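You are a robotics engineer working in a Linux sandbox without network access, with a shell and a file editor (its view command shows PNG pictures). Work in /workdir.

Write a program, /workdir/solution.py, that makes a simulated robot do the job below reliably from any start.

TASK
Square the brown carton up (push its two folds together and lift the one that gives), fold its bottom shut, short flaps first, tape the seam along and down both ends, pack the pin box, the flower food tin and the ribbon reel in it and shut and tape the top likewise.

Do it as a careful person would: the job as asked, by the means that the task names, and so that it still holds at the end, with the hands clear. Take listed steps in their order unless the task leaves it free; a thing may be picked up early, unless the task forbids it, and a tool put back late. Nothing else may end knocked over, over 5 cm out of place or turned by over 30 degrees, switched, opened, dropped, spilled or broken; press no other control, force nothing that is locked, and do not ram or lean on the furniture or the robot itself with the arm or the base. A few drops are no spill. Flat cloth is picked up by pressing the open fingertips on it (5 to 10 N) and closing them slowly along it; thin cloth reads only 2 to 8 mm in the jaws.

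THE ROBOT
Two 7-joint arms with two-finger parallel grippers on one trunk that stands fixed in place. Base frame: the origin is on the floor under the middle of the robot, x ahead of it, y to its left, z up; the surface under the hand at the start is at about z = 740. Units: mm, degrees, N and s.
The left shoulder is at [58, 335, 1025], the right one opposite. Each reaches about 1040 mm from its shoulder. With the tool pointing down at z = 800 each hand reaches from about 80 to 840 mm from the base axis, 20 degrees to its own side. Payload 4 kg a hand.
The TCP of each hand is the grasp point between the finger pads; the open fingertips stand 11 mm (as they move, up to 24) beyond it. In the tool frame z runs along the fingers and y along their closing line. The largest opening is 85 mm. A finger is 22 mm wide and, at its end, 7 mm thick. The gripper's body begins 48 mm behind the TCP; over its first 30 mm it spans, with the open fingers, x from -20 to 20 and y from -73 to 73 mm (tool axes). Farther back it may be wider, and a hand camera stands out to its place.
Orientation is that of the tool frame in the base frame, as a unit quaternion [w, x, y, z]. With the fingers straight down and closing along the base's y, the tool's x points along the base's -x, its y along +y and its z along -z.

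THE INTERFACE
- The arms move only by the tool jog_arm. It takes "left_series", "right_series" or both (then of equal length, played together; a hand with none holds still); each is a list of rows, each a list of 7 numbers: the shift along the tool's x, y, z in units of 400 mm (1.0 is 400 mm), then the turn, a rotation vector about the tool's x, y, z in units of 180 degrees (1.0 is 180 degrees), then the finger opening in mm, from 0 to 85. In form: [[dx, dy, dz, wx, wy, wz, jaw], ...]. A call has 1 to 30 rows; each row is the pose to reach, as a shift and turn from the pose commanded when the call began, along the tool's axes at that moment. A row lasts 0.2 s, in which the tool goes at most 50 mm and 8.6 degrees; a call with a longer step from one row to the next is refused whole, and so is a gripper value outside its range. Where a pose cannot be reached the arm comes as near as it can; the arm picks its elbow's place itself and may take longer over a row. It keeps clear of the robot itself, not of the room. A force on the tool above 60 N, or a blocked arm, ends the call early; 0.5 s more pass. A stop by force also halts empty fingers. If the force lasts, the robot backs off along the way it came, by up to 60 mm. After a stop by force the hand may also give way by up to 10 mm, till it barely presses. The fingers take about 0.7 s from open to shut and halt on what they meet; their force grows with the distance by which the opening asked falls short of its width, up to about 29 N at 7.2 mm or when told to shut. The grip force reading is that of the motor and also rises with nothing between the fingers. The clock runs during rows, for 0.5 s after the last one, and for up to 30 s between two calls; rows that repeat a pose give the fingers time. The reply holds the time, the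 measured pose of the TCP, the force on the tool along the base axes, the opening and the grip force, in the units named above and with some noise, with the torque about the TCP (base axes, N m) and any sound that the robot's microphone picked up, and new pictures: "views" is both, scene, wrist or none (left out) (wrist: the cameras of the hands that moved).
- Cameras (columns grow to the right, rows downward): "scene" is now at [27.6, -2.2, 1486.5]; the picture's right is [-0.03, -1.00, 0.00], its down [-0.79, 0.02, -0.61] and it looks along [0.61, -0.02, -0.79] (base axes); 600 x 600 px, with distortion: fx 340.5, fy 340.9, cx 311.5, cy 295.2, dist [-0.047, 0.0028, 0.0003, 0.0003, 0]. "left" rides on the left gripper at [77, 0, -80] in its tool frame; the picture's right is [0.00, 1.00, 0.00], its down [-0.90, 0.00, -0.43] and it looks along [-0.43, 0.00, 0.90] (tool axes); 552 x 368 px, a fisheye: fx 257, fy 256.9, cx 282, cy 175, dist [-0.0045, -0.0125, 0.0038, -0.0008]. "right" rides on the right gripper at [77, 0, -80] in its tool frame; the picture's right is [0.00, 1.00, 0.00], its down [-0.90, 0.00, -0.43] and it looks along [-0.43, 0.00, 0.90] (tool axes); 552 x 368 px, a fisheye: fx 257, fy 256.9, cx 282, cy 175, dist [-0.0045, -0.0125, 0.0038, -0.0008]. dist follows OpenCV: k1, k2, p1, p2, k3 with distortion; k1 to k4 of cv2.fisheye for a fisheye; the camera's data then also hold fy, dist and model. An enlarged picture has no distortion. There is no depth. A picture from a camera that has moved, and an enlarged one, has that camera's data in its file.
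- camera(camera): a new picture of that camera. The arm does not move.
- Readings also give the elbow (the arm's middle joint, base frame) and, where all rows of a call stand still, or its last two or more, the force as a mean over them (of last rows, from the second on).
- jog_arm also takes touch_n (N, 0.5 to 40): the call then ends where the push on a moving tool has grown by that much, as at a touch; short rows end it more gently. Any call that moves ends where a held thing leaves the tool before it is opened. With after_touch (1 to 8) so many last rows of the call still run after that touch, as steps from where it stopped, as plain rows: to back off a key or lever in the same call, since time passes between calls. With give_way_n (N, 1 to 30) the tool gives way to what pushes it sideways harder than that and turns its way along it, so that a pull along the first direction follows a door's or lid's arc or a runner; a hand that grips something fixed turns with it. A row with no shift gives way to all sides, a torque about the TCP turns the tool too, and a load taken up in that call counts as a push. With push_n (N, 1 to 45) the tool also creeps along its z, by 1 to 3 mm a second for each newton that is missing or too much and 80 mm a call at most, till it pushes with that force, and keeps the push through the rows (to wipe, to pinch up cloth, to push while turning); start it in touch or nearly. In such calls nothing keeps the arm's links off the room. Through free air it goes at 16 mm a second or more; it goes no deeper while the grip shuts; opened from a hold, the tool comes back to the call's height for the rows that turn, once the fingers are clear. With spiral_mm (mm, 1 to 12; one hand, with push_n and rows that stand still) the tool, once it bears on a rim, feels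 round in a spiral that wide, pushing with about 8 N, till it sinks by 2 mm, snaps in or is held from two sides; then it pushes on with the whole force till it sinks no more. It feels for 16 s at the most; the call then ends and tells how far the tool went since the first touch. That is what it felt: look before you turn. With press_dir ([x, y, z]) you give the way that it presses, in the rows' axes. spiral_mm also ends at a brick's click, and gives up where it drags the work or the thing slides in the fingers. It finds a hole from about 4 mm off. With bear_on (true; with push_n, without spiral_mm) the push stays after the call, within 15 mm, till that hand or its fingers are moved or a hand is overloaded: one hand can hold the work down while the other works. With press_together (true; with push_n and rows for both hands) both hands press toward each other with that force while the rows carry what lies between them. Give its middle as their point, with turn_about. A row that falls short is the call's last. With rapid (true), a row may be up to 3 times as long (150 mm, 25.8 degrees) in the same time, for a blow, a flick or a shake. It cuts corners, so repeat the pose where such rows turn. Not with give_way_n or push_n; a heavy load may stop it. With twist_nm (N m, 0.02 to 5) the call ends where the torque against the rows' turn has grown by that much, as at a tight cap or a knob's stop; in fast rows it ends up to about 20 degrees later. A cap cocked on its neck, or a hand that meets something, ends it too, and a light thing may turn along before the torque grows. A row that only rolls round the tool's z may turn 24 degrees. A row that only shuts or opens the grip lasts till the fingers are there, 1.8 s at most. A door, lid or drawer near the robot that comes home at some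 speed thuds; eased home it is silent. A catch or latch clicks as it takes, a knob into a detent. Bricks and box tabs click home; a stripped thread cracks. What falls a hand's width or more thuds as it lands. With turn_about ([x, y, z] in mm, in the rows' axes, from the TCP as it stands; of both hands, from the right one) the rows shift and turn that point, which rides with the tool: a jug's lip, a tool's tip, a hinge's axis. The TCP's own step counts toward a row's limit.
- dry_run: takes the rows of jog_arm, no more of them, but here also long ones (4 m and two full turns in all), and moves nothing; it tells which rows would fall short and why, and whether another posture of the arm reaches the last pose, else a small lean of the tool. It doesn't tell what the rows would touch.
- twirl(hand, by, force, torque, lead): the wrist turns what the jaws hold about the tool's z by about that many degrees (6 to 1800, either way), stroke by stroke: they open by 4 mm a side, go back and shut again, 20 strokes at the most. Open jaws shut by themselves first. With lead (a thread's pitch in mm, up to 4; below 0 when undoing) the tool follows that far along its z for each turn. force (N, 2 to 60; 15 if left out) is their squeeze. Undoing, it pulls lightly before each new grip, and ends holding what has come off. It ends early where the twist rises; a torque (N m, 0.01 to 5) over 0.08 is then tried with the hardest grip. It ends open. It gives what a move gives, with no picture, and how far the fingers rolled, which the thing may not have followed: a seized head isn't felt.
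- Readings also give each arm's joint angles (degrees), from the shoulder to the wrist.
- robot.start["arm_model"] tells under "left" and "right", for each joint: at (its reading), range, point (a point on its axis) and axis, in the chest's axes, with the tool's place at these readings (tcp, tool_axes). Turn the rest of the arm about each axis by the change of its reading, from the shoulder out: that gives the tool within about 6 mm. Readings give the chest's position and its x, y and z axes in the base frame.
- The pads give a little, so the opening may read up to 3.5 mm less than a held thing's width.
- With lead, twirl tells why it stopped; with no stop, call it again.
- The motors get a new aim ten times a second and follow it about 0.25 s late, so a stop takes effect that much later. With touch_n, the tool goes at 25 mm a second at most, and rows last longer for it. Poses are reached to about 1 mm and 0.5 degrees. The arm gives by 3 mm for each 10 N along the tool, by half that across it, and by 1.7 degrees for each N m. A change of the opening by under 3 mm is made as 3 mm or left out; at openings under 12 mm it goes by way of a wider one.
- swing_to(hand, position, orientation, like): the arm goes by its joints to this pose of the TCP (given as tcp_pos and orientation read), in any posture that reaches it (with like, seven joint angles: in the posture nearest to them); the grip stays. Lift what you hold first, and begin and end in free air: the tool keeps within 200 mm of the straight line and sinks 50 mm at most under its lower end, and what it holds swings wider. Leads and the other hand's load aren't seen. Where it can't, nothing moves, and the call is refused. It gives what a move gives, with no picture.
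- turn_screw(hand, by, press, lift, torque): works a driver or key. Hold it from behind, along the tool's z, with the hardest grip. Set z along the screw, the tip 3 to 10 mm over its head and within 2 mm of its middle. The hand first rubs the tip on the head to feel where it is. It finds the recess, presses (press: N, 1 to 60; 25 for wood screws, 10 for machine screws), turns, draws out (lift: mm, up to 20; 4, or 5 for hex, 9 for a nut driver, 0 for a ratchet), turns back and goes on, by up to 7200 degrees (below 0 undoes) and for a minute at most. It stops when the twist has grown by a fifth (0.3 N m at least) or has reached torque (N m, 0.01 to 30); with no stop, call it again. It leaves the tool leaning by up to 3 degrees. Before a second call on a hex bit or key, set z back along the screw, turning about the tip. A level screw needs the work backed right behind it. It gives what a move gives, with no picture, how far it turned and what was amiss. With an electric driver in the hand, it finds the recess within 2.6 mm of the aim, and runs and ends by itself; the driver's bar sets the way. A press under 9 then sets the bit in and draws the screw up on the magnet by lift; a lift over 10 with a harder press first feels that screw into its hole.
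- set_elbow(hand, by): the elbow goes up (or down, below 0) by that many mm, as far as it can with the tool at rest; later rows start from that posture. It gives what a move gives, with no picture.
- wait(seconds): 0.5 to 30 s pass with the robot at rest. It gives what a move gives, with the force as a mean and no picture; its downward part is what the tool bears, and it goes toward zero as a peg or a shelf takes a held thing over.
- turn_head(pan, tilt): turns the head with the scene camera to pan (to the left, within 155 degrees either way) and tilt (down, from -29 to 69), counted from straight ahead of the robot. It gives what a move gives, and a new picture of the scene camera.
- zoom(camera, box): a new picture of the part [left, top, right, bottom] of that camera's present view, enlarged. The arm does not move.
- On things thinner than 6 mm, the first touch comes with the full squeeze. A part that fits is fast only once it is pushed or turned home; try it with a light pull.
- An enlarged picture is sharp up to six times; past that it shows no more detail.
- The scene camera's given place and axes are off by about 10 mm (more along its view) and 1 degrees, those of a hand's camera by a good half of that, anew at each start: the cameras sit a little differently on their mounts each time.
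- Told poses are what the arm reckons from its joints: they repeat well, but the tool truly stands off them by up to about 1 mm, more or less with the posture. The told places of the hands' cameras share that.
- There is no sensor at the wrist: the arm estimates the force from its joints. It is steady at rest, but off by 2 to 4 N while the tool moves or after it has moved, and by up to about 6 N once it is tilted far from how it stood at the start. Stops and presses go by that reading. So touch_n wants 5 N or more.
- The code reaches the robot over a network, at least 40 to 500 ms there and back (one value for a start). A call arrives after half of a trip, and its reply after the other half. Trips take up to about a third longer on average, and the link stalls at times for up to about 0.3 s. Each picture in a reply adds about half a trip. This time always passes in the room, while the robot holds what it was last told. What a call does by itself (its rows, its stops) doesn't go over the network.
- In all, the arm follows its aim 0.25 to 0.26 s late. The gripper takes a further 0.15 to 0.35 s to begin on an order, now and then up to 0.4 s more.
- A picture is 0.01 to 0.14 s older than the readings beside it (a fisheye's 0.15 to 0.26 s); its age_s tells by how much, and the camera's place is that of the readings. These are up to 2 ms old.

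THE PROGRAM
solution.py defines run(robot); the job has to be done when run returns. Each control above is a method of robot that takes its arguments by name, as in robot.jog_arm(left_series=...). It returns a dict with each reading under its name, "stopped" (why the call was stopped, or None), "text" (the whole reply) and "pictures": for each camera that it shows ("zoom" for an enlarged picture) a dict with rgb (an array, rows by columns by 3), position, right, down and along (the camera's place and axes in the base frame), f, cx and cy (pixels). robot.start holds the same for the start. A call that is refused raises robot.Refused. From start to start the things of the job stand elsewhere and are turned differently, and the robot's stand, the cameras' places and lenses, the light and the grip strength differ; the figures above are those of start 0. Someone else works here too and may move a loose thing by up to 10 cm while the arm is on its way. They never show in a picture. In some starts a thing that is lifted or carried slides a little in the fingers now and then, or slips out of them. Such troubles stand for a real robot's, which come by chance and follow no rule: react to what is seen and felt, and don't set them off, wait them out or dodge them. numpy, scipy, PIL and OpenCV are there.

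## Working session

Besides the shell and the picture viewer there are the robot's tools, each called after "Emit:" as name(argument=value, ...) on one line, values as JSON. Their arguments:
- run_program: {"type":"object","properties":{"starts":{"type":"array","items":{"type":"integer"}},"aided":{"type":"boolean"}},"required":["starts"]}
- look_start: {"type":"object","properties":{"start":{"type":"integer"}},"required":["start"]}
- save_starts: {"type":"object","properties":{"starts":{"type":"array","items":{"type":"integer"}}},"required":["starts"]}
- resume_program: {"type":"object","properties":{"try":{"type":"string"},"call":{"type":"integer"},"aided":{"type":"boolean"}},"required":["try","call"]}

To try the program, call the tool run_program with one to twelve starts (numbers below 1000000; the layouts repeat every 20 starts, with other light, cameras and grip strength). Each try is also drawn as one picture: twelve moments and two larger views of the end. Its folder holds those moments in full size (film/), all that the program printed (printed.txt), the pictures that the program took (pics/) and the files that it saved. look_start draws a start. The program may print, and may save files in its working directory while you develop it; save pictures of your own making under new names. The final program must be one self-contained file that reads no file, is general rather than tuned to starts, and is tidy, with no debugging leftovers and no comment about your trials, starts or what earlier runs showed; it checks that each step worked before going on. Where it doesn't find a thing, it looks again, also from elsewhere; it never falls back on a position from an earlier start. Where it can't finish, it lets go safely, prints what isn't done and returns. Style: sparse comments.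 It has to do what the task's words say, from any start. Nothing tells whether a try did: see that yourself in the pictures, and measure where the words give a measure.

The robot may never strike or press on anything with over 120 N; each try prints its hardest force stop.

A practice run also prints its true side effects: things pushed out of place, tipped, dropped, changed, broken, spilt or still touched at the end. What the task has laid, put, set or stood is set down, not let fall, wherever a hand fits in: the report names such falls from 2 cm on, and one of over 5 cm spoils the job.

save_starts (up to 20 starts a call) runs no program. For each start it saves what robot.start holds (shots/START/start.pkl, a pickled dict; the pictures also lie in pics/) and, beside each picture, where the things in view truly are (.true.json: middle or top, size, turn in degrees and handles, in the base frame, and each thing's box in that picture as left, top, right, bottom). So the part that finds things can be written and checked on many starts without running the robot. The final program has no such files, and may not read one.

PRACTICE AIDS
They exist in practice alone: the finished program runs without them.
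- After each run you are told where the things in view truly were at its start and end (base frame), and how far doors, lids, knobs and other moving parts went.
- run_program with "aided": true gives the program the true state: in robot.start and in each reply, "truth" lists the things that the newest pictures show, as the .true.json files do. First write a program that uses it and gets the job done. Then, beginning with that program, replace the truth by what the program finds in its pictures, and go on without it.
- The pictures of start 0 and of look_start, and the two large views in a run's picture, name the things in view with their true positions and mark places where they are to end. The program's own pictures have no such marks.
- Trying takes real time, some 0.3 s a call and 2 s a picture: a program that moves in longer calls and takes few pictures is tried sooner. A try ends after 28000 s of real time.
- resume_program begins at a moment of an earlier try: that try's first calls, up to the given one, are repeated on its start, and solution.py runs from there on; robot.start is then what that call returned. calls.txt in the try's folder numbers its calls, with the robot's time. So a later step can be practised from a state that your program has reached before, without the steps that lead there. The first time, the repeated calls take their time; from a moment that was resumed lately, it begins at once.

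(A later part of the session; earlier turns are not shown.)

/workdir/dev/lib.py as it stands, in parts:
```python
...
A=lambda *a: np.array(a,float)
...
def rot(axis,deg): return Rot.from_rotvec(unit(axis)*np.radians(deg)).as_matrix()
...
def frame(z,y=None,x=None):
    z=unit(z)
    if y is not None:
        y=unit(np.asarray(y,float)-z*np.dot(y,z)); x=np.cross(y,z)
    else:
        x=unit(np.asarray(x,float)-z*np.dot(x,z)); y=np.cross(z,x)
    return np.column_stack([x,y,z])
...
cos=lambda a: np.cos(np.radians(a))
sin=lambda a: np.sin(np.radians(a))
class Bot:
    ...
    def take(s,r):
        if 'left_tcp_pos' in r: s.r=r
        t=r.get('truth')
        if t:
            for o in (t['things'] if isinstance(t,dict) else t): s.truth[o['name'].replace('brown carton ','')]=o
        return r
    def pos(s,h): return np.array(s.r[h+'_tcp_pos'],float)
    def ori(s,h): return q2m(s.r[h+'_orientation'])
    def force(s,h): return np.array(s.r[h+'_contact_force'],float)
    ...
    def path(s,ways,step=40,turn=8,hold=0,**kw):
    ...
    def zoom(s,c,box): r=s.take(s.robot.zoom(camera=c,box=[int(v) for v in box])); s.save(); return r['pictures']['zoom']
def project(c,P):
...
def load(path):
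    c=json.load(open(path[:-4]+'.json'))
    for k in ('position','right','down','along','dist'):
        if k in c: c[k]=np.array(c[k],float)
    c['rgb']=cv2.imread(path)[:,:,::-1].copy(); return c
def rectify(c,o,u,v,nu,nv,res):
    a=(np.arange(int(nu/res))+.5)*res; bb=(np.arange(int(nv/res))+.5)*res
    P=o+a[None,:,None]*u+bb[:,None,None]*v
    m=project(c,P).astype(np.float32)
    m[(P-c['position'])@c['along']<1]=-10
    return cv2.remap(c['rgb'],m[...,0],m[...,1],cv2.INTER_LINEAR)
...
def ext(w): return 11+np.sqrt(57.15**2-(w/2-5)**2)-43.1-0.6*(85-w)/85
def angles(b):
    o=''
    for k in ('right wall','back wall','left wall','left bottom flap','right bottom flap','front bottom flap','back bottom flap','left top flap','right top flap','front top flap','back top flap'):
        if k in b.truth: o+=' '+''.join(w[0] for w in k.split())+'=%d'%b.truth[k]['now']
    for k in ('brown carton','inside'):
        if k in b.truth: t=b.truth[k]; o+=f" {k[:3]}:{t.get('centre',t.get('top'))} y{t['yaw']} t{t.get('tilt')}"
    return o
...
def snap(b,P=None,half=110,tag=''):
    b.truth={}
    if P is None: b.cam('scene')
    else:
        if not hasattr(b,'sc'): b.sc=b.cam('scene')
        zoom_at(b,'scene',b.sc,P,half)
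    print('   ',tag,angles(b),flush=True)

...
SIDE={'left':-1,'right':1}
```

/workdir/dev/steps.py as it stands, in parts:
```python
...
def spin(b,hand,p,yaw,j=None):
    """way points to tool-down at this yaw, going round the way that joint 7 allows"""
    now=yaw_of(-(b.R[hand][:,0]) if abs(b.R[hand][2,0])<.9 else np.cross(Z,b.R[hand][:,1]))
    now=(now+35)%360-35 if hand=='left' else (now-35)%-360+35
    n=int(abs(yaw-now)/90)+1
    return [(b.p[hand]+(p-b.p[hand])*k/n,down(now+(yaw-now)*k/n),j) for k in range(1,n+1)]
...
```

View /workdir/m.png

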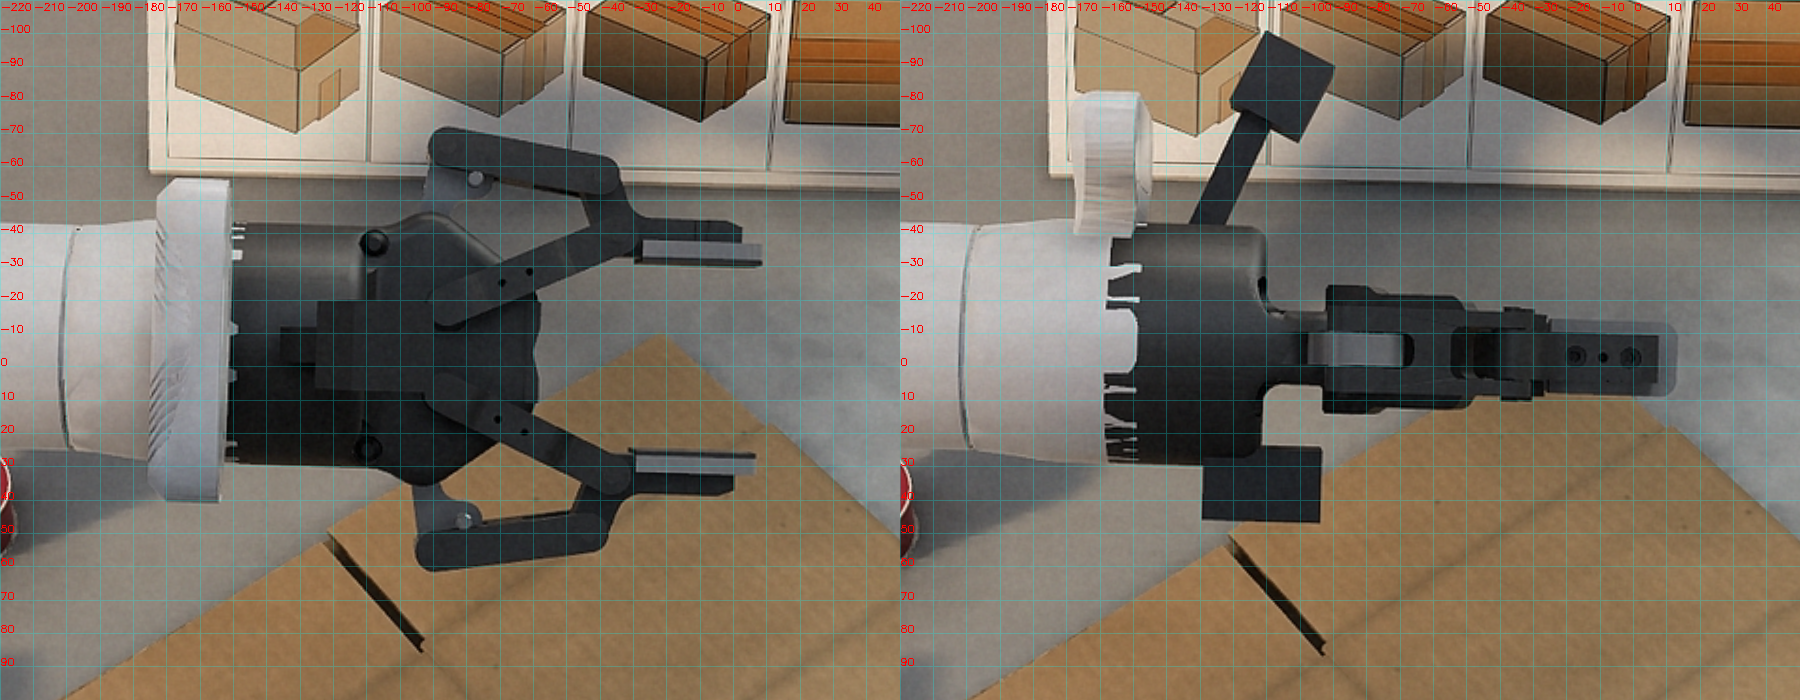

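```bash
cd /workdir; tail -1 runs/035_start0/calls.txt; cat > solution.py <<'E'
import sys,time; sys.path.insert(0,'/workdir/dev')
from steps import *
def run(robot):
    b=Bot(robot)
    W=70; e=ext(W)
    def place():
        snap(b,A(520,-120,740)); c=b.truth['brown carton'] if 'brown carton' in b.truth else None
        return A(*c['centre'][:2],740),rot(Z,c['yaw'])@X
    C,u=A(515,-54,740),rot(Z,-87)@X
    def lean(s,a): return frame(-Z*cos(a)+s*u*sin(a),x=-s*u)
    def tcp(c,R): return c-R@A(-11,0,e)
    def corner(hand): return b.pos(hand)+b.ori(hand)@A(-11,0,e)
    def rep():
        cl,cr=corner('left')-C,corner('right')-C
        return f"{np.linalg.norm(cr-cl):.1f}/{cl[2]:.1f},{cr[2]:.1f}/F{b.force('left')@u:.0f}"
    b.path({'left':spin(b,'left',C-u*110+Z*150,273,W),'right':spin(b,'right',C+u*250+Z*150,-267,W)})
    RL=lean(1,8); RR=lean(-1,15)
    b.path({'left':[(tcp(C-u*108+Z*12,RL),RL,W)],'right':[(tcp(C+u*248+Z*12,RR),RR,W)]},hold=2)
    for z in (3,0,-2,-4):
        b.path({'left':[(tcp(C-u*108+Z*z,RL),)],'right':[(tcp(C+u*248+Z*z,RR),)]},hold=3,step=3); print(z,rep(),b.force('left')[2],b.force('right')[2],corner('left')[2],corner('right')[2])
    b.path({k:[(b.p[k]+Z*20,)] for k in SIDE})
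    for la,zl,ra,zr,d in ((8,3.3,15,8,22),(8,1.8,15,6,22),(8,4.8,15,10,22),(8,1.8,15,10,22),(8,4.8,15,6,22),(8,3.3,15,8,14),(8,3.3,15,4,22),(8,3.3,15,8,28)):
        RL=lean(1,la); RR=lean(-1,ra)
        L=C-u*100+Z*zl; Rr=C+u*240+Z*zr
        b.path({'left':[(tcp(L-u*9+Z*15,RL),RL,W),(tcp(L-u*8,RL),)],'right':[(tcp(Rr+u*9+Z*15,RR),RR,W),(tcp(Rr+u*8,RR),)]},hold=2)
        b.path({'left':[(tcp(L+u*d,RL),)],'right':[(tcp(Rr-u*d,RR),)]},hold=2,step=5); o=[rep()]
        for z in (10,20):
            b.path({'left':[(b.p['left'],)],'right':[(tcp(Rr-u*d+Z*z,RR),)]},hold=2,step=2); o.append(rep())
        print((zl,zr,d),*o); b.truth={}
        b.zoom('scene',[200,200,450,450]); print('   ->',b.truth.get('left wall',{}).get('now'),b.truth.get('brown carton',{}).get('tilt'))
        b.path({'left':[(tcp(L+u*3,RL),)],'right':[(tcp(Rr-u*3+Z*20,RR),)]},step=5)
        b.path({'right':[(tcp(Rr-u*3,RR),)]},step=5)
        b.path({'left':[(tcp(L-u*9,RL),)],'right':[(tcp(Rr+u*9,RR),)]},step=5)
        b.truth={}; b.zoom('scene',[200,200,450,450]); c=b.truth.get('brown carton'); print('   back',b.truth.get('left wall',{}).get('now'),c and c['centre'])
        if c: C,u=A(*c['centre'][:2],740),rot(Z,c['yaw'])@X
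E
```

```text
27 44.8 s zoom
```

Emit:
resume_program(try="035_start0", call=27, aided=true)

```text
start 0: the program ran to its end; ended at 164 s after 86 calls; force stops 0; side effects: none; picture: runs/036_start0/film.png
truly, at the start (base frame, mm): brown carton middle [439.0, -25.0, 742.0], turned -52.0 degrees; pin box middle [419.0, 228.0, 754.0], turned 4.0 degrees; brown carton inside top [404.0, -52.0, 813.0], turned -52.0 degrees; flower food tin middle [679.0, 79.0, 760.0], turned 15.0 degrees; ribbon reel middle [563.0, 179.0, 755.0], turned -91.0 degrees; brown carton back wall middle [525.0, -135.0, 751.0], turned to 178.0 degrees (shut 90.0, open 0.0); brown carton back bottom flap middle [457.0, -188.0, 751.0], turned to 0.0 degrees (shut 90.0, open 0.0); brown carton back top flap middle [593.0, -81.0, 751.0], turned to 0.0 degrees (shut 90.0, open 0.0); brown carton front bottom flap middle [371.0, -78.0, 742.0], turned to 0.0 degrees (shut 90.0, open 0.0); brown carton left bottom flap middle [355.0, -52.0, 748.0], turned to 0.0 degrees (shut 90.0, open 0.0); brown carton left wall middle [420.0, -1.0, 748.0], turned to 2.0 degrees (shut 90.0, open 0.0); brown carton left top flap middle [485.0, 50.0, 748.0], turned to 0.0 degrees (shut 90.0, open 0.0); red tape gun middle [548.0, -420.0, 769.0], turned 3.0 degrees; brown carton front top flap middle [507.0, 29.0, 742.0], turned to 0.0 degrees (shut 90.0, open 0.0); carton leaflet middle [883.0, -95.0, 873.0], turned -89.0 degrees
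truly, at the end (base frame, mm): brown carton middle [515.0, -55.0, 742.0], turned -87.0 degrees; pin box middle [419.0, 228.0, 754.0], turned 4.0 degrees; brown carton inside top [471.0, -57.0, 813.0], turned -87.0 degrees; flower food tin middle [679.0, 79.0, 760.0], turned 15.0 degrees; ribbon reel middle [563.0, 179.0, 755.0], turned -91.0 degrees; brown carton left wall middle [514.0, -25.0, 748.0], turned to 2.0 degrees (shut 90.0, open 0.0); brown carton right wall middle [524.0, -225.0, 744.0], turned to 2.0 degrees (shut 90.0, open 0.0); red tape gun middle [548.0, -420.0, 769.0], turned 3.0 degrees; brown carton left bottom flap middle [431.0, -29.0, 748.0], turned to 0.0 degrees (shut 90.0, open 0.0); brown carton left top flap middle [596.0, -20.0, 748.0], turned to 0.0 degrees (shut 90.0, open 0.0); brown carton back wall middle [522.0, -195.0, 751.0], turned to 178.0 degrees (shut 90.0, open 0.0); brown carton right bottom flap middle [442.0, -229.0, 744.0], turned to 0.1 degrees (shut 90.0, open 0.0); brown carton front bottom flap middle [429.0, -59.0, 742.0], turned to 0.2 degrees (shut 90.0, open 0.0); brown carton front top flap middle [601.0, -50.0, 742.0], turned to 0.1 degrees (shut 90.0, open 0.0); brown carton back bottom flap middle [436.0, -199.0, 751.0], turned to 0.0 degrees (shut 90.0, open 0.0); brown carton back top flap middle [609.0, -190.0, 751.0], turned to 0.0 degrees (shut 90.0, open 0.0)
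truly, parts that move: brown carton back wall turns from 90 (shut) to 0 (open) degrees: 178 at the start, 168.1 to 178 on the way, 178 at the end; brown carton back bottom flap turns from 90 (shut) to 0 (open) degrees: 0 at the start, 0 to 0 on the way, 0 at the end; brown carton back top flap turns from 90 (shut) to 0 (open) degrees: 0 at the start, 0 to 0 on the way, 0 at the end; brown carton front bottom flap turns from 90 (shut) to 0 (open) degrees: 0 at the start, 0 to 0.2 on the way, 0.2 at the end; brown carton left bottom flap turns from 90 (shut) to 0 (open) degrees: 0 at the start, 0 to 0 on the way, 0 at the end; brown carton left wall turns from 90 (shut) to 0 (open) degrees: 2 at the start, 2 to 11.9 on the way, 2 at the end; brown carton left top flap turns from 90 (shut) to 0 (open) degrees: 0 at the start, 0 to 0 on the way, 0 at the end; brown carton front top flap turns from 90 (shut) to 0 (open) degrees: 0 at the start, 0 to 0.1 on the way, 0.1 at the end
state /workdir/runs/035_start0/state_44.7.pkl
3 355.0/3.5,5.3/F-0 1.6 7.6 743.4616756865441 745.281662607902
0 355.1/3.1,5.8/F-1 6.7 13.1 743.14261149261 745.7789848137835
-2 355.1/2.8,5.5/F-2 9.9 17.6 742.84261149261 745.5373120026386
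-4 354.6/3.7,5.5/F-1 14.1 19.4 743.7192186079266 745.4587173685707
  ! stopped in row 1 (right hand): the held thing left the tool; the commanded pose is now the measured one
(3.3, 8, 22) 338.2/3.2,8.1/F-29 338.0/3.2,18.5/F-29 336.7/3.1,29.7/F-29
   -> 11.1 0
  ! stopped in row 4 (left hand): the held thing left the tool; the commanded pose is now the measured one
   back 2.0 [515.0, -54.0, 742.0]
(1.8, 6, 22) 338.2/2.2,6.4/F-30 337.9/2.2,17.0/F-30 337.2/2.1,27.3/F-29
   -> 10.8 0
  ! stopped in row 3 (left hand): the held thing left the tool; the commanded pose is now the measured one
   back 2.0 [516.0, -54.0, 742.0]
(4.8, 10, 22) 338.0/4.3,10.7/F-29 337.9/4.2,21.8/F-29 336.9/4.2,31.9/F-29
   -> 11.1 0
   back 2.0 [516.0, -54.0, 742.0]
(1.8, 10, 22) 338.4/2.2,10.3/F-31 337.9/2.2,21.0/F-31 337.1/2.1,32.1/F-31
   -> 11.3 0
  ! stopped in row 3 (left hand): the held thing left the tool; the commanded pose is now the measured one
   back 2.0 [516.0, -55.0, 742.0]
(4.8, 6, 22) 338.0/4.4,5.7/F-33 338.0/4.3,15.8/F-33 338.2/4.3,26.9/F-33
   -> 2.1 4
   back 2.0 [516.0, -55.0, 742.0]
(3.3, 8, 14) 338.2/3.4,8.1/F-20 337.9/3.4,18.5/F-20 337.2/3.4,29.0/F-20
   -> 10.6 0
   back 2.0 [516.0, -55.0, 742.0]
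(3.3, 4, 22) 338.2/2.7,5.3/F-30 338.4/2.7,13.6/F-30 338.2/2.7,24.2/F-30
   -> 2.0 3
  ! stopped in row 3 (left hand): the held thing left the tool; the commanded pose is now the measured one
   back 2.0 [515.0, -55.0, 742.0]
(3.3, 8, 28) 338.0/2.4,8.4/F-36 337.4/2.4,20.4/F-36 336.5/2.4,31.3/F-36
   -> 11.9 0
  ! stopped in row 3 (left hand): the held thing left the tool; the commanded pose is now the measured one
   back 2.0 [515.0, -55.0, 742.0]
```

```bash
cd /workdir; cat > /tmp/g.py <<'E'
import sys; sys.path.insert(0,'/workdir/dev')
from lib import *
for i in range(20):
    c=load(f'shots/{i}/pics/000_scene.png'); t={o['name']:o for o in json.load(open(f'shots/{i}/pics/000_scene.true.json'))['things']}
    im=rectify(c,A(750,250,740),-Y,-X,800,330,4).astype(float).reshape(-1,3); s=im.sum(1)+1
    sat=(im.max(1)-im.min(1))/s; tab=np.median(im[(sat<np.percentile(sat,60))&(s>60)],0)
    o=f'{i:2d} tab{tab.astype(int)}'
    def ch(k,dz=0,best=None):
        if k not in t: return ' '*18
        u,v=project(c,A(*t[k]['centre'])+Z*dz).round().astype(int); p=c['rgb'][v-5:v+6,u-5:u+6].reshape(-1,3)/tab
        s=p.sum(1); f=np.c_[(p[:,0]-p[:,1])/s,(p[:,1]-p[:,2])/s,s/3]
        if best is not None: f=f[np.argsort(-(f[:,:2]@best))[:40]]
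        m=np.median(f,0); return ' |%5.2f %5.2f %4.2f'%tuple(m)
    print(o,ch('brown carton back wall'),ch('pin box',0,A(-1,-1)),ch('flower food tin',0,A(-1,1)),ch('ribbon reel',0,A(1,0)))
for f,pts in (('runs/034_start2/pics/208_zoom.png',dict(tab=(150,400),top=(330,280),side=(245,340),near=(300,410),tape=(290,300),tail=(332,392),hub=(520,255),rollside=(530,295),rolltop=(503,255),handle=(590,315),leaf=(300,125))),('runs/035_start0/pics/004_zoom.png',dict(tab=(60,360),tab2=(420,400),car=(250,330),hub=(470,250),rolltop=(455,255),rollside=(470,295),handle=(530,340),rim=(400,464),leaf=(200,110)))):
    im=cv2.imread(f)[:,:,::-1].astype(float); g=lambda p: im[p[1]-1:p[1]+2,p[0]-1:p[0]+2].mean((0,1)); tab=g(pts['tab'])
    for k,p in pts.items(): q=g(p)/tab; print(k,g(p).astype(int),'%5.2f %5.2f %4.2f'%((q[0]-q[1])/q.sum(),(q[1]-q[2])/q.sum(),q.sum()/3))
E
python /tmp/g.py
```

```text
 0 tab[145 141 134]  | 0.07  0.08 0.80  |-0.12 -0.21 0.66  |-0.21  0.22 0.35  | 0.45 -0.01 0.36
 1 tab[101 105 114]  | 0.08  0.10 0.88  |-0.11 -0.20 0.69  |-0.16  0.13 0.64  | 0.34 -0.04 0.63
 2 tab[103 109 117]  | 0.08  0.09 0.93  |-0.10 -0.18 0.71  |-0.20  0.16 0.69  | 0.40 -0.05 0.68
 3 tab[144 144 146]  | 0.06  0.10 1.27  |-0.10 -0.20 0.44  |-0.15  0.13 0.60  | 0.33 -0.03 0.65
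 4 tab[151 144 142]  | 0.06  0.09 0.93  |-0.09 -0.17 0.70  |-0.15  0.13 0.68  | 0.40 -0.04 0.39
 5 tab[116 120 126]  | 0.08  0.09 0.89  |-0.10 -0.22 0.40  |-0.19  0.15 0.62  | 0.40 -0.05 0.63
 6 tab[128 130 133]  | 0.09  0.09 0.96  |-0.10 -0.20 0.59  |-0.14  0.12 0.63  | 0.35 -0.04 0.50
 7 tab[142 139 140]  | 0.08  0.09 0.99  |-0.11 -0.19 0.67  |-0.20  0.17 0.64  | 0.40 -0.04 0.60
 8 tab[124 123 124]  | 0.08  0.09 0.94  |-0.10 -0.20 0.72  |-0.19  0.16 0.67  | 0.43 -0.05 0.57
 9 tab[133 133 133]  | 0.09  0.09 1.00  |-0.09 -0.18 0.56  |-0.16  0.15 0.70  | 0.39 -0.04 0.65
10 tab[116 115 118]  | 0.08  0.09 0.88  |-0.10 -0.18 0.65  |-0.19  0.14 0.58  | 0.38 -0.04 0.60
11 tab[158 157 164]  | 0.07  0.09 0.90  |-0.10 -0.18 0.64  |-0.16  0.13 0.61  | 0.35 -0.04 0.65
12 tab[124 120 120]  | 0.09  0.09 1.00  |-0.10 -0.20 0.68  |-0.18  0.16 0.63  | 0.41 -0.05 0.61
13 tab[131 127 125]  | 0.08  0.09 0.76  |-0.11 -0.21 0.68  |-0.19  0.16 0.56  | 0.39 -0.04 0.56
14 tab[137 132 132]  | 0.08  0.09 0.97  |-0.09 -0.18 0.45  |-0.17  0.15 0.64  | 0.38 -0.03 0.53
15 tab[171 168 163]  | 0.06  0.09 1.09  |-0.10 -0.18 0.72  |-0.16  0.13 0.70  | 0.35 -0.04 0.63
16 tab[133 129 128]  | 0.08  0.09 0.91  |-0.12 -0.21 0.75  |-0.21  0.17 0.63  | 0.44 -0.05 0.54
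17 tab[135 140 146]  | 0.07  0.08 0.81  |-0.11 -0.22 0.54  |-0.20  0.19 0.72  | 0.44 -0.07 0.44
18 tab[131 135 148]  | 0.08  0.09 0.85  |-0.11 -0.19 0.64  |-0.21  0.15 0.55  | 0.35 -0.04 0.68
19 tab[112 113 116]  | 0.08  0.09 0.94  |-0.11 -0.20 0.63  |-0.22  0.18 0.54  | 0.49 -0.05 0.32
tab [ 85  93 102]  0.00  0.00 1.00
top [122 107  84]  0.09  0.09 1.14
side [127 110  87]  0.09  0.09 1.18
near [86 70 53]  0.11  0.10 0.76
tape [134  93  47]  0.19  0.18 1.02
tail [94 64 36]  0.20  0.15 0.72
hub [118  38  38]  0.45  0.02 0.73
rollside [74 49 23]  0.21  0.19 0.55
rolltop [115  77  33]  0.21  0.20 0.84
handle [116  38  37]  0.44  0.02 0.72
leaf [172 174 177]  0.03  0.02 1.88
tab [104 107 109]  0.00  0.00 1.00
tab2 [169 172 170]  0.00  0.01 1.60
car [147 118  84]  0.09  0.10 1.09
hub [211 175 171]  0.07  0.01 1.74
rolltop [223 211 201]  0.03  0.02 1.98
rollside [81 52 21]  0.20  0.20 0.49
handle [175  87  80]  0.27  0.02 1.08
rim [73 59 42]  0.09  0.10 0.55
leaf [227 211 193]  0.04  0.03 1.97
```

```bash
cd /workdir; ls; ls runs dev; cat dev/lib.py
```

```text
dev
m.png
m2.png
pics
runs
shots
solution.py
start0
dev:
__pycache__
geo.py
iktape.py
iktest.py
lib.py
mont.py
scan.py
steps.py
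topall.py

runs:
002_start0
003_start0
004_start0
005_start0
006_start2
007_start2
008_start2
009_start2
010_start2
011_start2
012_start2
013_start2
014_start2
015_start2
016_start2
017_start2
018_start2
019_start2
020_start2
021_start2
022_start2
023_start2
024_start2
025_start2
026_start2
027_start2
028_start2
029_start2
030_start2
031_start2
032_start2
033_start2
034_start2
035_start0
036_start0
import numpy as np, cv2, json, os, pickle, re
from scipy.spatial.transform import Rotation as Rot
np.set_printoptions(precision=1, suppress=True, linewidth=200)
A=lambda *a: np.array(a,float)
X,Y,Z=np.eye(3)
def unit(v): v=np.asarray(v,float); return v/np.linalg.norm(v)
def rot(axis,deg): return Rot.from_rotvec(unit(axis)*np.radians(deg)).as_matrix()
def q2m(q): return Rot.from_quat([q[1],q[2],q[3],q[0]]).as_matrix()
def m2q(m): q=Rot.from_matrix(m).as_quat(); return [float(q[3]),float(q[0]),float(q[1]),float(q[2])]
def frame(z,y=None,x=None):
    z=unit(z)
    if y is not None:
        y=unit(np.asarray(y,float)-z*np.dot(y,z)); x=np.cross(y,z)
    else:
        x=unit(np.asarray(x,float)-z*np.dot(x,z)); y=np.cross(z,x)
    return np.column_stack([x,y,z])
DOWN=frame(-Z,y=Y)
def down(yaw): return rot(Z,yaw)@DOWN
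def angle(R1,R2): return np.degrees(Rot.from_matrix(R1.T@R2).magnitude())
HANDS=('left','right')
def ramp(a,b,m):
    rv=Rot.from_matrix(a[1].T@b[1]).as_rotvec()
    return [(a[0]+(b[0]-a[0])*t,a[1]@Rot.from_rotvec(rv*t).as_matrix(),a[2]+(b[2]-a[2])*t) for t in np.arange(1,m+1)/m]
cos=lambda a: np.cos(np.radians(a))
sin=lambda a: np.sin(np.radians(a))
class Bot:
    def __init__(s,robot):
        s.robot=robot; s.r=robot.start; s.p={}; s.R={}; s.jaw={}
        s.truth={}; s.last=HANDS; s.S={}
        s.take(robot.start)
        for h in HANDS:
            s.sync(h); s.jaw[h]=min(85,s.r[h+'_gripper_width'])
        import glob
        fs=[f for f in glob.glob('/workdir/runs/*/state_*.pkl') if -2.5<float(f.split('_')[-1][:-4])-s.r['time']<0.06]
        for f in sorted(fs,key=lambda f:(float(f.split('_')[-1][:-4]),f))[::-1]:
            d=pickle.load(open(f,'rb'))
            if all(np.linalg.norm(d['m'][h]-s.pos(h))<1 for h in HANDS): s.p,s.R,s.jaw=d['p'],d['R'],d['jaw']; s.S=d.get('S',{}); print('state',f); break
    def save(s):
        pickle.dump(dict(p=s.p,R=s.R,jaw=s.jaw,S=s.S,m={h:s.pos(h) for h in HANDS}),open('state_%.1f.pkl'%s.r['time'],'wb'))
    def take(s,r):
        if 'left_tcp_pos' in r: s.r=r
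        t=r.get('truth')
        if t:
            for o in (t['things'] if isinstance(t,dict) else t): s.truth[o['name'].replace('brown carton ','')]=o
        return r
    def pos(s,h): return np.array(s.r[h+'_tcp_pos'],float)
    def ori(s,h): return q2m(s.r[h+'_orientation'])
    def force(s,h): return np.array(s.r[h+'_contact_force'],float)
    def width(s,h): return s.r[h+'_gripper_width']
    def joints(s,h): return np.array(s.r[h+'_joint angles'],float)
    def sync(s,h): s.p[h]=s.pos(h); s.R[h]=s.ori(h)
    def show(s,tag=''):
        o=f"[{s.r['time']:.0f}] {tag}"
        for h in HANDS: o+=(f" | {h[0]} {s.pos(h).round().astype(int)} F{s.force(h)} w{s.width(h):.0f}" if h in s.last else '')
        if s.r.get('stopped'): o+=' STOP '+str(s.r['stopped']).replace('the force on the tool changed by as much as was asked','touch').split(';')[0][:110]
        for k in s.r:
            if 'sound' in k: o+=f' {k}:{s.r[k]}'
        print(o,flush=True)
    def row(s,h,p,R,j):
        d=s.R[h].T@(p-s.p[h])/400
        w=Rot.from_matrix(s.R[h].T@R).as_rotvec()/np.pi
        return [float(v) for v in (*d,*w,np.clip(j,0,85))]
    def play(s,rows,**kw):
        n=max(len(v) for v in rows.values())
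        rows={h:v+[v[-1]]*(n-len(v)) for h,v in rows.items()}
        views=kw.pop('views',None); s.last=tuple(rows); i=0
        while i<n:
            a={h+'_series':[s.row(h,*w) for w in v[i:i+30]] for h,v in rows.items()}
            if views and i+30>=n: a['views']=views
            r=s.take(s.robot.jog_arm(**a,**kw)); short='short' in extra(r) or 'commanded pose' in extra(r)
            left=r['stopped'] and 'left the tool' in r['stopped']
            k=min(n,i+(int(re.search(r'row (\d+)',r['stopped']).group(1)) if left else 30))
            for h,v in rows.items():
                s.p[h],s.R[h],s.jaw[h]=v[k-1]
                if r['stopped'] or short or 'push_n' in kw or 'give_way_n' in kw: s.sync(h)
            if r['stopped'] or short:
                for h in HANDS: s.sync(h)
            if extra(r): print('  !',extra(r)[:400])
            s.save()
            if left:
                rows={h:v[:k]+ramp((s.p[h],s.R[h],v[k-1][2]),v[k-1],2)+v[k:] for h,v in rows.items()}; n+=2
            elif r['stopped'] or short: break
            i=k
        return r
    def path(s,ways,step=40,turn=8,hold=0,**kw):
        n=max(len(v) for v in ways.values())
        cur={h:(s.p[h],s.R[h],s.jaw[h]) for h in ways}; rows={h:[] for h in ways}
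        for i in range(n):
            nxt={}
            for h,v in ways.items():
                w=tuple(v[i])+(None,)*3 if i<len(v) else (None,)*3
                nxt[h]=tuple(c if x is None else x for x,c in zip(w[:3],cur[h]))
            m=max(1,*[int(np.ceil(max(np.linalg.norm(nxt[h][0]-cur[h][0])/step,angle(cur[h][1],nxt[h][1])/turn)-1e-6)) for h in ways])
            for h in ways:
                (p0,R0,j0),(p1,R1,j1)=cur[h],nxt[h]
                rv=Rot.from_matrix(R0.T@R1).as_rotvec()
                for k in range(1,m+1):
                    t=k/m; rows[h].append((p0+(np.asarray(p1,float)-p0)*t,R0@Rot.from_rotvec(rv*t).as_matrix(),j0+(j1-j0)*t))
                cur[h]=rows[h][-1]
        for h in rows: rows[h]+=[rows[h][-1]]*hold
        return s.play(rows,**kw)
    def move(s,h,p=None,R=None,j=None,**kw): return s.path({h:[(p,R,j)]},**kw)
    def grip(s,h,j,**kw): return s.play({h:[(s.p[h],s.R[h],j)]},**kw)
    def cam(s,c): r=s.take(s.robot.camera(camera=c)); s.save(); return r['pictures'][c]
    def zoom(s,c,box): r=s.take(s.robot.zoom(camera=c,box=[int(v) for v in box])); s.save(); return r['pictures']['zoom']
def project(c,P):
    P=np.asarray(P,float); d=P-c['position']
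    x,y,z=d@c['right'],d@c['down'],d@c['along']
    k=c.get('dist')
    if c.get('model')=='fisheye':
        r=np.hypot(x,y)+1e-9; t=np.arctan2(r,z); t2=t*t
        g=t*(1+t2*(k[0]+t2*(k[1]+t2*(k[2]+t2*k[3]))))/r; x,y=x*g,y*g
    else:
        x,y=x/z,y/z
        if k is not None:
            r2=x*x+y*y; g=1+r2*(k[0]+r2*(k[1]+r2*k[4]))
            x,y=x*g+2*k[2]*x*y+k[3]*(r2+2*x*x),y*g+k[2]*(r2+2*y*y)+2*k[3]*x*y
    return np.stack([c['cx']+c['f']*x,c['cy']+c.get('fy',c['f'])*y],-1)
def zoom_at(b,cam,c,P,half):
    u,v=project(c,P); return b.zoom(cam,[u-half,v-half,u+half,v+half])
def load(path):
    c=json.load(open(path[:-4]+'.json'))
    for k in ('position','right','down','along','dist'):
        if k in c: c[k]=np.array(c[k],float)
    c['rgb']=cv2.imread(path)[:,:,::-1].copy(); return c
def rectify(c,o,u,v,nu,nv,res):
    a=(np.arange(int(nu/res))+.5)*res; bb=(np.arange(int(nv/res))+.5)*res
    P=o+a[None,:,None]*u+bb[:,None,None]*v
    m=project(c,P).astype(np.float32)
    m[(P-c['position'])@c['along']<1]=-10
    return cv2.remap(c['rgb'],m[...,0],m[...,1],cv2.INTER_LINEAR)
def gridded(c,o,u,v,a0,a1,b0,b1,res,g=10):
    im=rectify(c,o+a0*u+b0*v,u,v,a1-a0,b1-b0,res)[:,:,::-1].copy(); ov=im.copy()
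    for a in range(int(np.ceil(a0/g))*g,int(a1),g):
        x=int((a-a0)/res); cv2.line(ov,(x,0),(x,im.shape[0]),(255,255,0),1); cv2.putText(im,str(a),(x+1,10),0,.35,(0,0,255),1); cv2.putText(ov,str(a),(x+1,10),0,.35,(0,0,255),1)
    for a in range(int(np.ceil(b0/g))*g,int(b1),g):
        y=int((a-b0)/res); cv2.line(ov,(0,y),(im.shape[1],y),(255,255,0),1); cv2.putText(im,str(a),(0,y-1),0,.35,(0,0,255),1); cv2.putText(ov,str(a),(0,y-1),0,.35,(0,0,255),1)
    return cv2.addWeighted(im,.75,ov,.25,0)
CAM_P=A(77,0,-80); CAM_R=np.column_stack([A(0,1,0),unit(A(-.9025,0,-.4307)),unit(A(-.4307,0,.9025))])
def cam_pose(pos,target,tooly):
    Rc=frame(np.asarray(target)-pos,x=tooly); R=Rc@CAM_R.T
    return pos-R@CAM_P,R
class Arm:
    def __init__(s,m,chest=A(0,0,1025)):
        s.at=np.array(m['at']); s.lim=np.array(m['range']); s.pt=np.array(m['point'])+chest
        s.ax=np.array([unit(a) for a in m['axis']]); s.tcp=np.array(m['tcp'])+chest
        u,_,vt=np.linalg.svd(np.array(m['tool_axes']).T); s.R0=u@vt
    def fk(s,q):
        Rs=Rot.from_rotvec(s.ax*np.radians(q-s.at)[:,None]).as_matrix()
        R=np.eye(3); t=np.zeros(3); pts=[]; axs=[]
        for i in range(7):
            pts.append(R@s.pt[i]+t); axs.append(R@s.ax[i])
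            t=t+R@(s.pt[i]-Rs[i]@s.pt[i]); R=R@Rs[i]
        return R@s.tcp+t,R@s.R0,np.array(pts),np.array(axs)
    def ik(s,p,R,q,n=30,center=0.0):
        q=np.array(q,float)
        for _ in range(n):
            p0,R0,pts,axs=s.fk(q)
            e=np.r_[(p-p0)/300,Rot.from_matrix(R@R0.T).as_rotvec()]
            if np.linalg.norm(e)<1e-3 and not center: break
            J=np.vstack([np.cross(axs,p0-pts).T/300,axs.T])
            Ji=J.T@np.linalg.inv(J@J.T+1e-3*np.eye(6))
            d=Ji@e
            if center:
                mid=s.lim.mean(1); half=(s.lim[:,1]-s.lim[:,0])/2
                d+=center*(np.eye(7)-Ji@J)@(-((q-mid)/half)**5)
            d=np.degrees(d); d*=min(1,15/max(1e-9,abs(d).max()))
            q=np.clip(q+d,s.lim[:,0],s.lim[:,1])
        p0,R0,_,_=s.fk(q)
        return q,np.linalg.norm(p-p0)+3*angle(R,R0)
def ext(w): return 11+np.sqrt(57.15**2-(w/2-5)**2)-43.1-0.6*(85-w)/85
def angles(b):
    o=''
    for k in ('right wall','back wall','left wall','left bottom flap','right bottom flap','front bottom flap','back bottom flap','left top flap','right top flap','front top flap','back top flap'):
        if k in b.truth: o+=' '+''.join(w[0] for w in k.split())+'=%d'%b.truth[k]['now']
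    for k in ('brown carton','inside'):
        if k in b.truth: t=b.truth[k]; o+=f" {k[:3]}:{t.get('centre',t.get('top'))} y{t['yaw']} t{t.get('tilt')}"
    return o
def extra(r):
    return ' // '.join(l for l in r['text'].split('\n') if not l.startswith(('time','left_','right_','chest','head','left joints','right joints','truth')))
def snap(b,P=None,half=110,tag=''):
    b.truth={}
    if P is None: b.cam('scene')
    else:
        if not hasattr(b,'sc'): b.sc=b.cam('scene')
        zoom_at(b,'scene',b.sc,P,half)
    print('   ',tag,angles(b),flush=True)

def true_frame(b):
    t=b.truth; h=u=None
    for k in ('right wall','back wall','left wall'):
        if k in t: h=-A(*t[k]['axis'])
    for k,sg in (('front bottom flap',-1),('front top flap',1),('back bottom flap',1),('back top flap',-1)):
        if k in t: u=sg*A(*t[k]['axis']); break
    if h is None or u is None or 'brown carton' not in t: return None
    R=frame(np.cross(u,h),x=u)
    return A(*t['brown carton']['centre'])+R[:,2]*71.5,R
def snap2(b,P,half=110,tag=''):
    b.truth={}
    if not hasattr(b,'sc'): b.sc=b.cam('scene'); b.truth={}
    zoom_at(b,'scene',b.sc,P,half)
    o=''
    for k in ('left wall','left bottom flap','right bottom flap','front bottom flap','back bottom flap','left top flap','right top flap','front top flap','back top flap'):
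        if k in b.truth: o+=' '+''.join(w[0] for w in k.split())+'=%d'%b.truth[k]['now']
    f=true_frame(b)
    if f: o+=' O%s u%s h%s'%(f[0].round().astype(int),(f[1][:,0]*100).round().astype(int),(f[1][:,1]*100).round().astype(int))
    print('   ',tag,o,flush=True); return f
def touch(R,w,P,n):
    return P+n*(11*abs(n@R[:,0])+(w/2+7)*abs(n@R[:,1]))-R[:,2]*ext(w),R,w
SIDE={'left':-1,'right':1}
```

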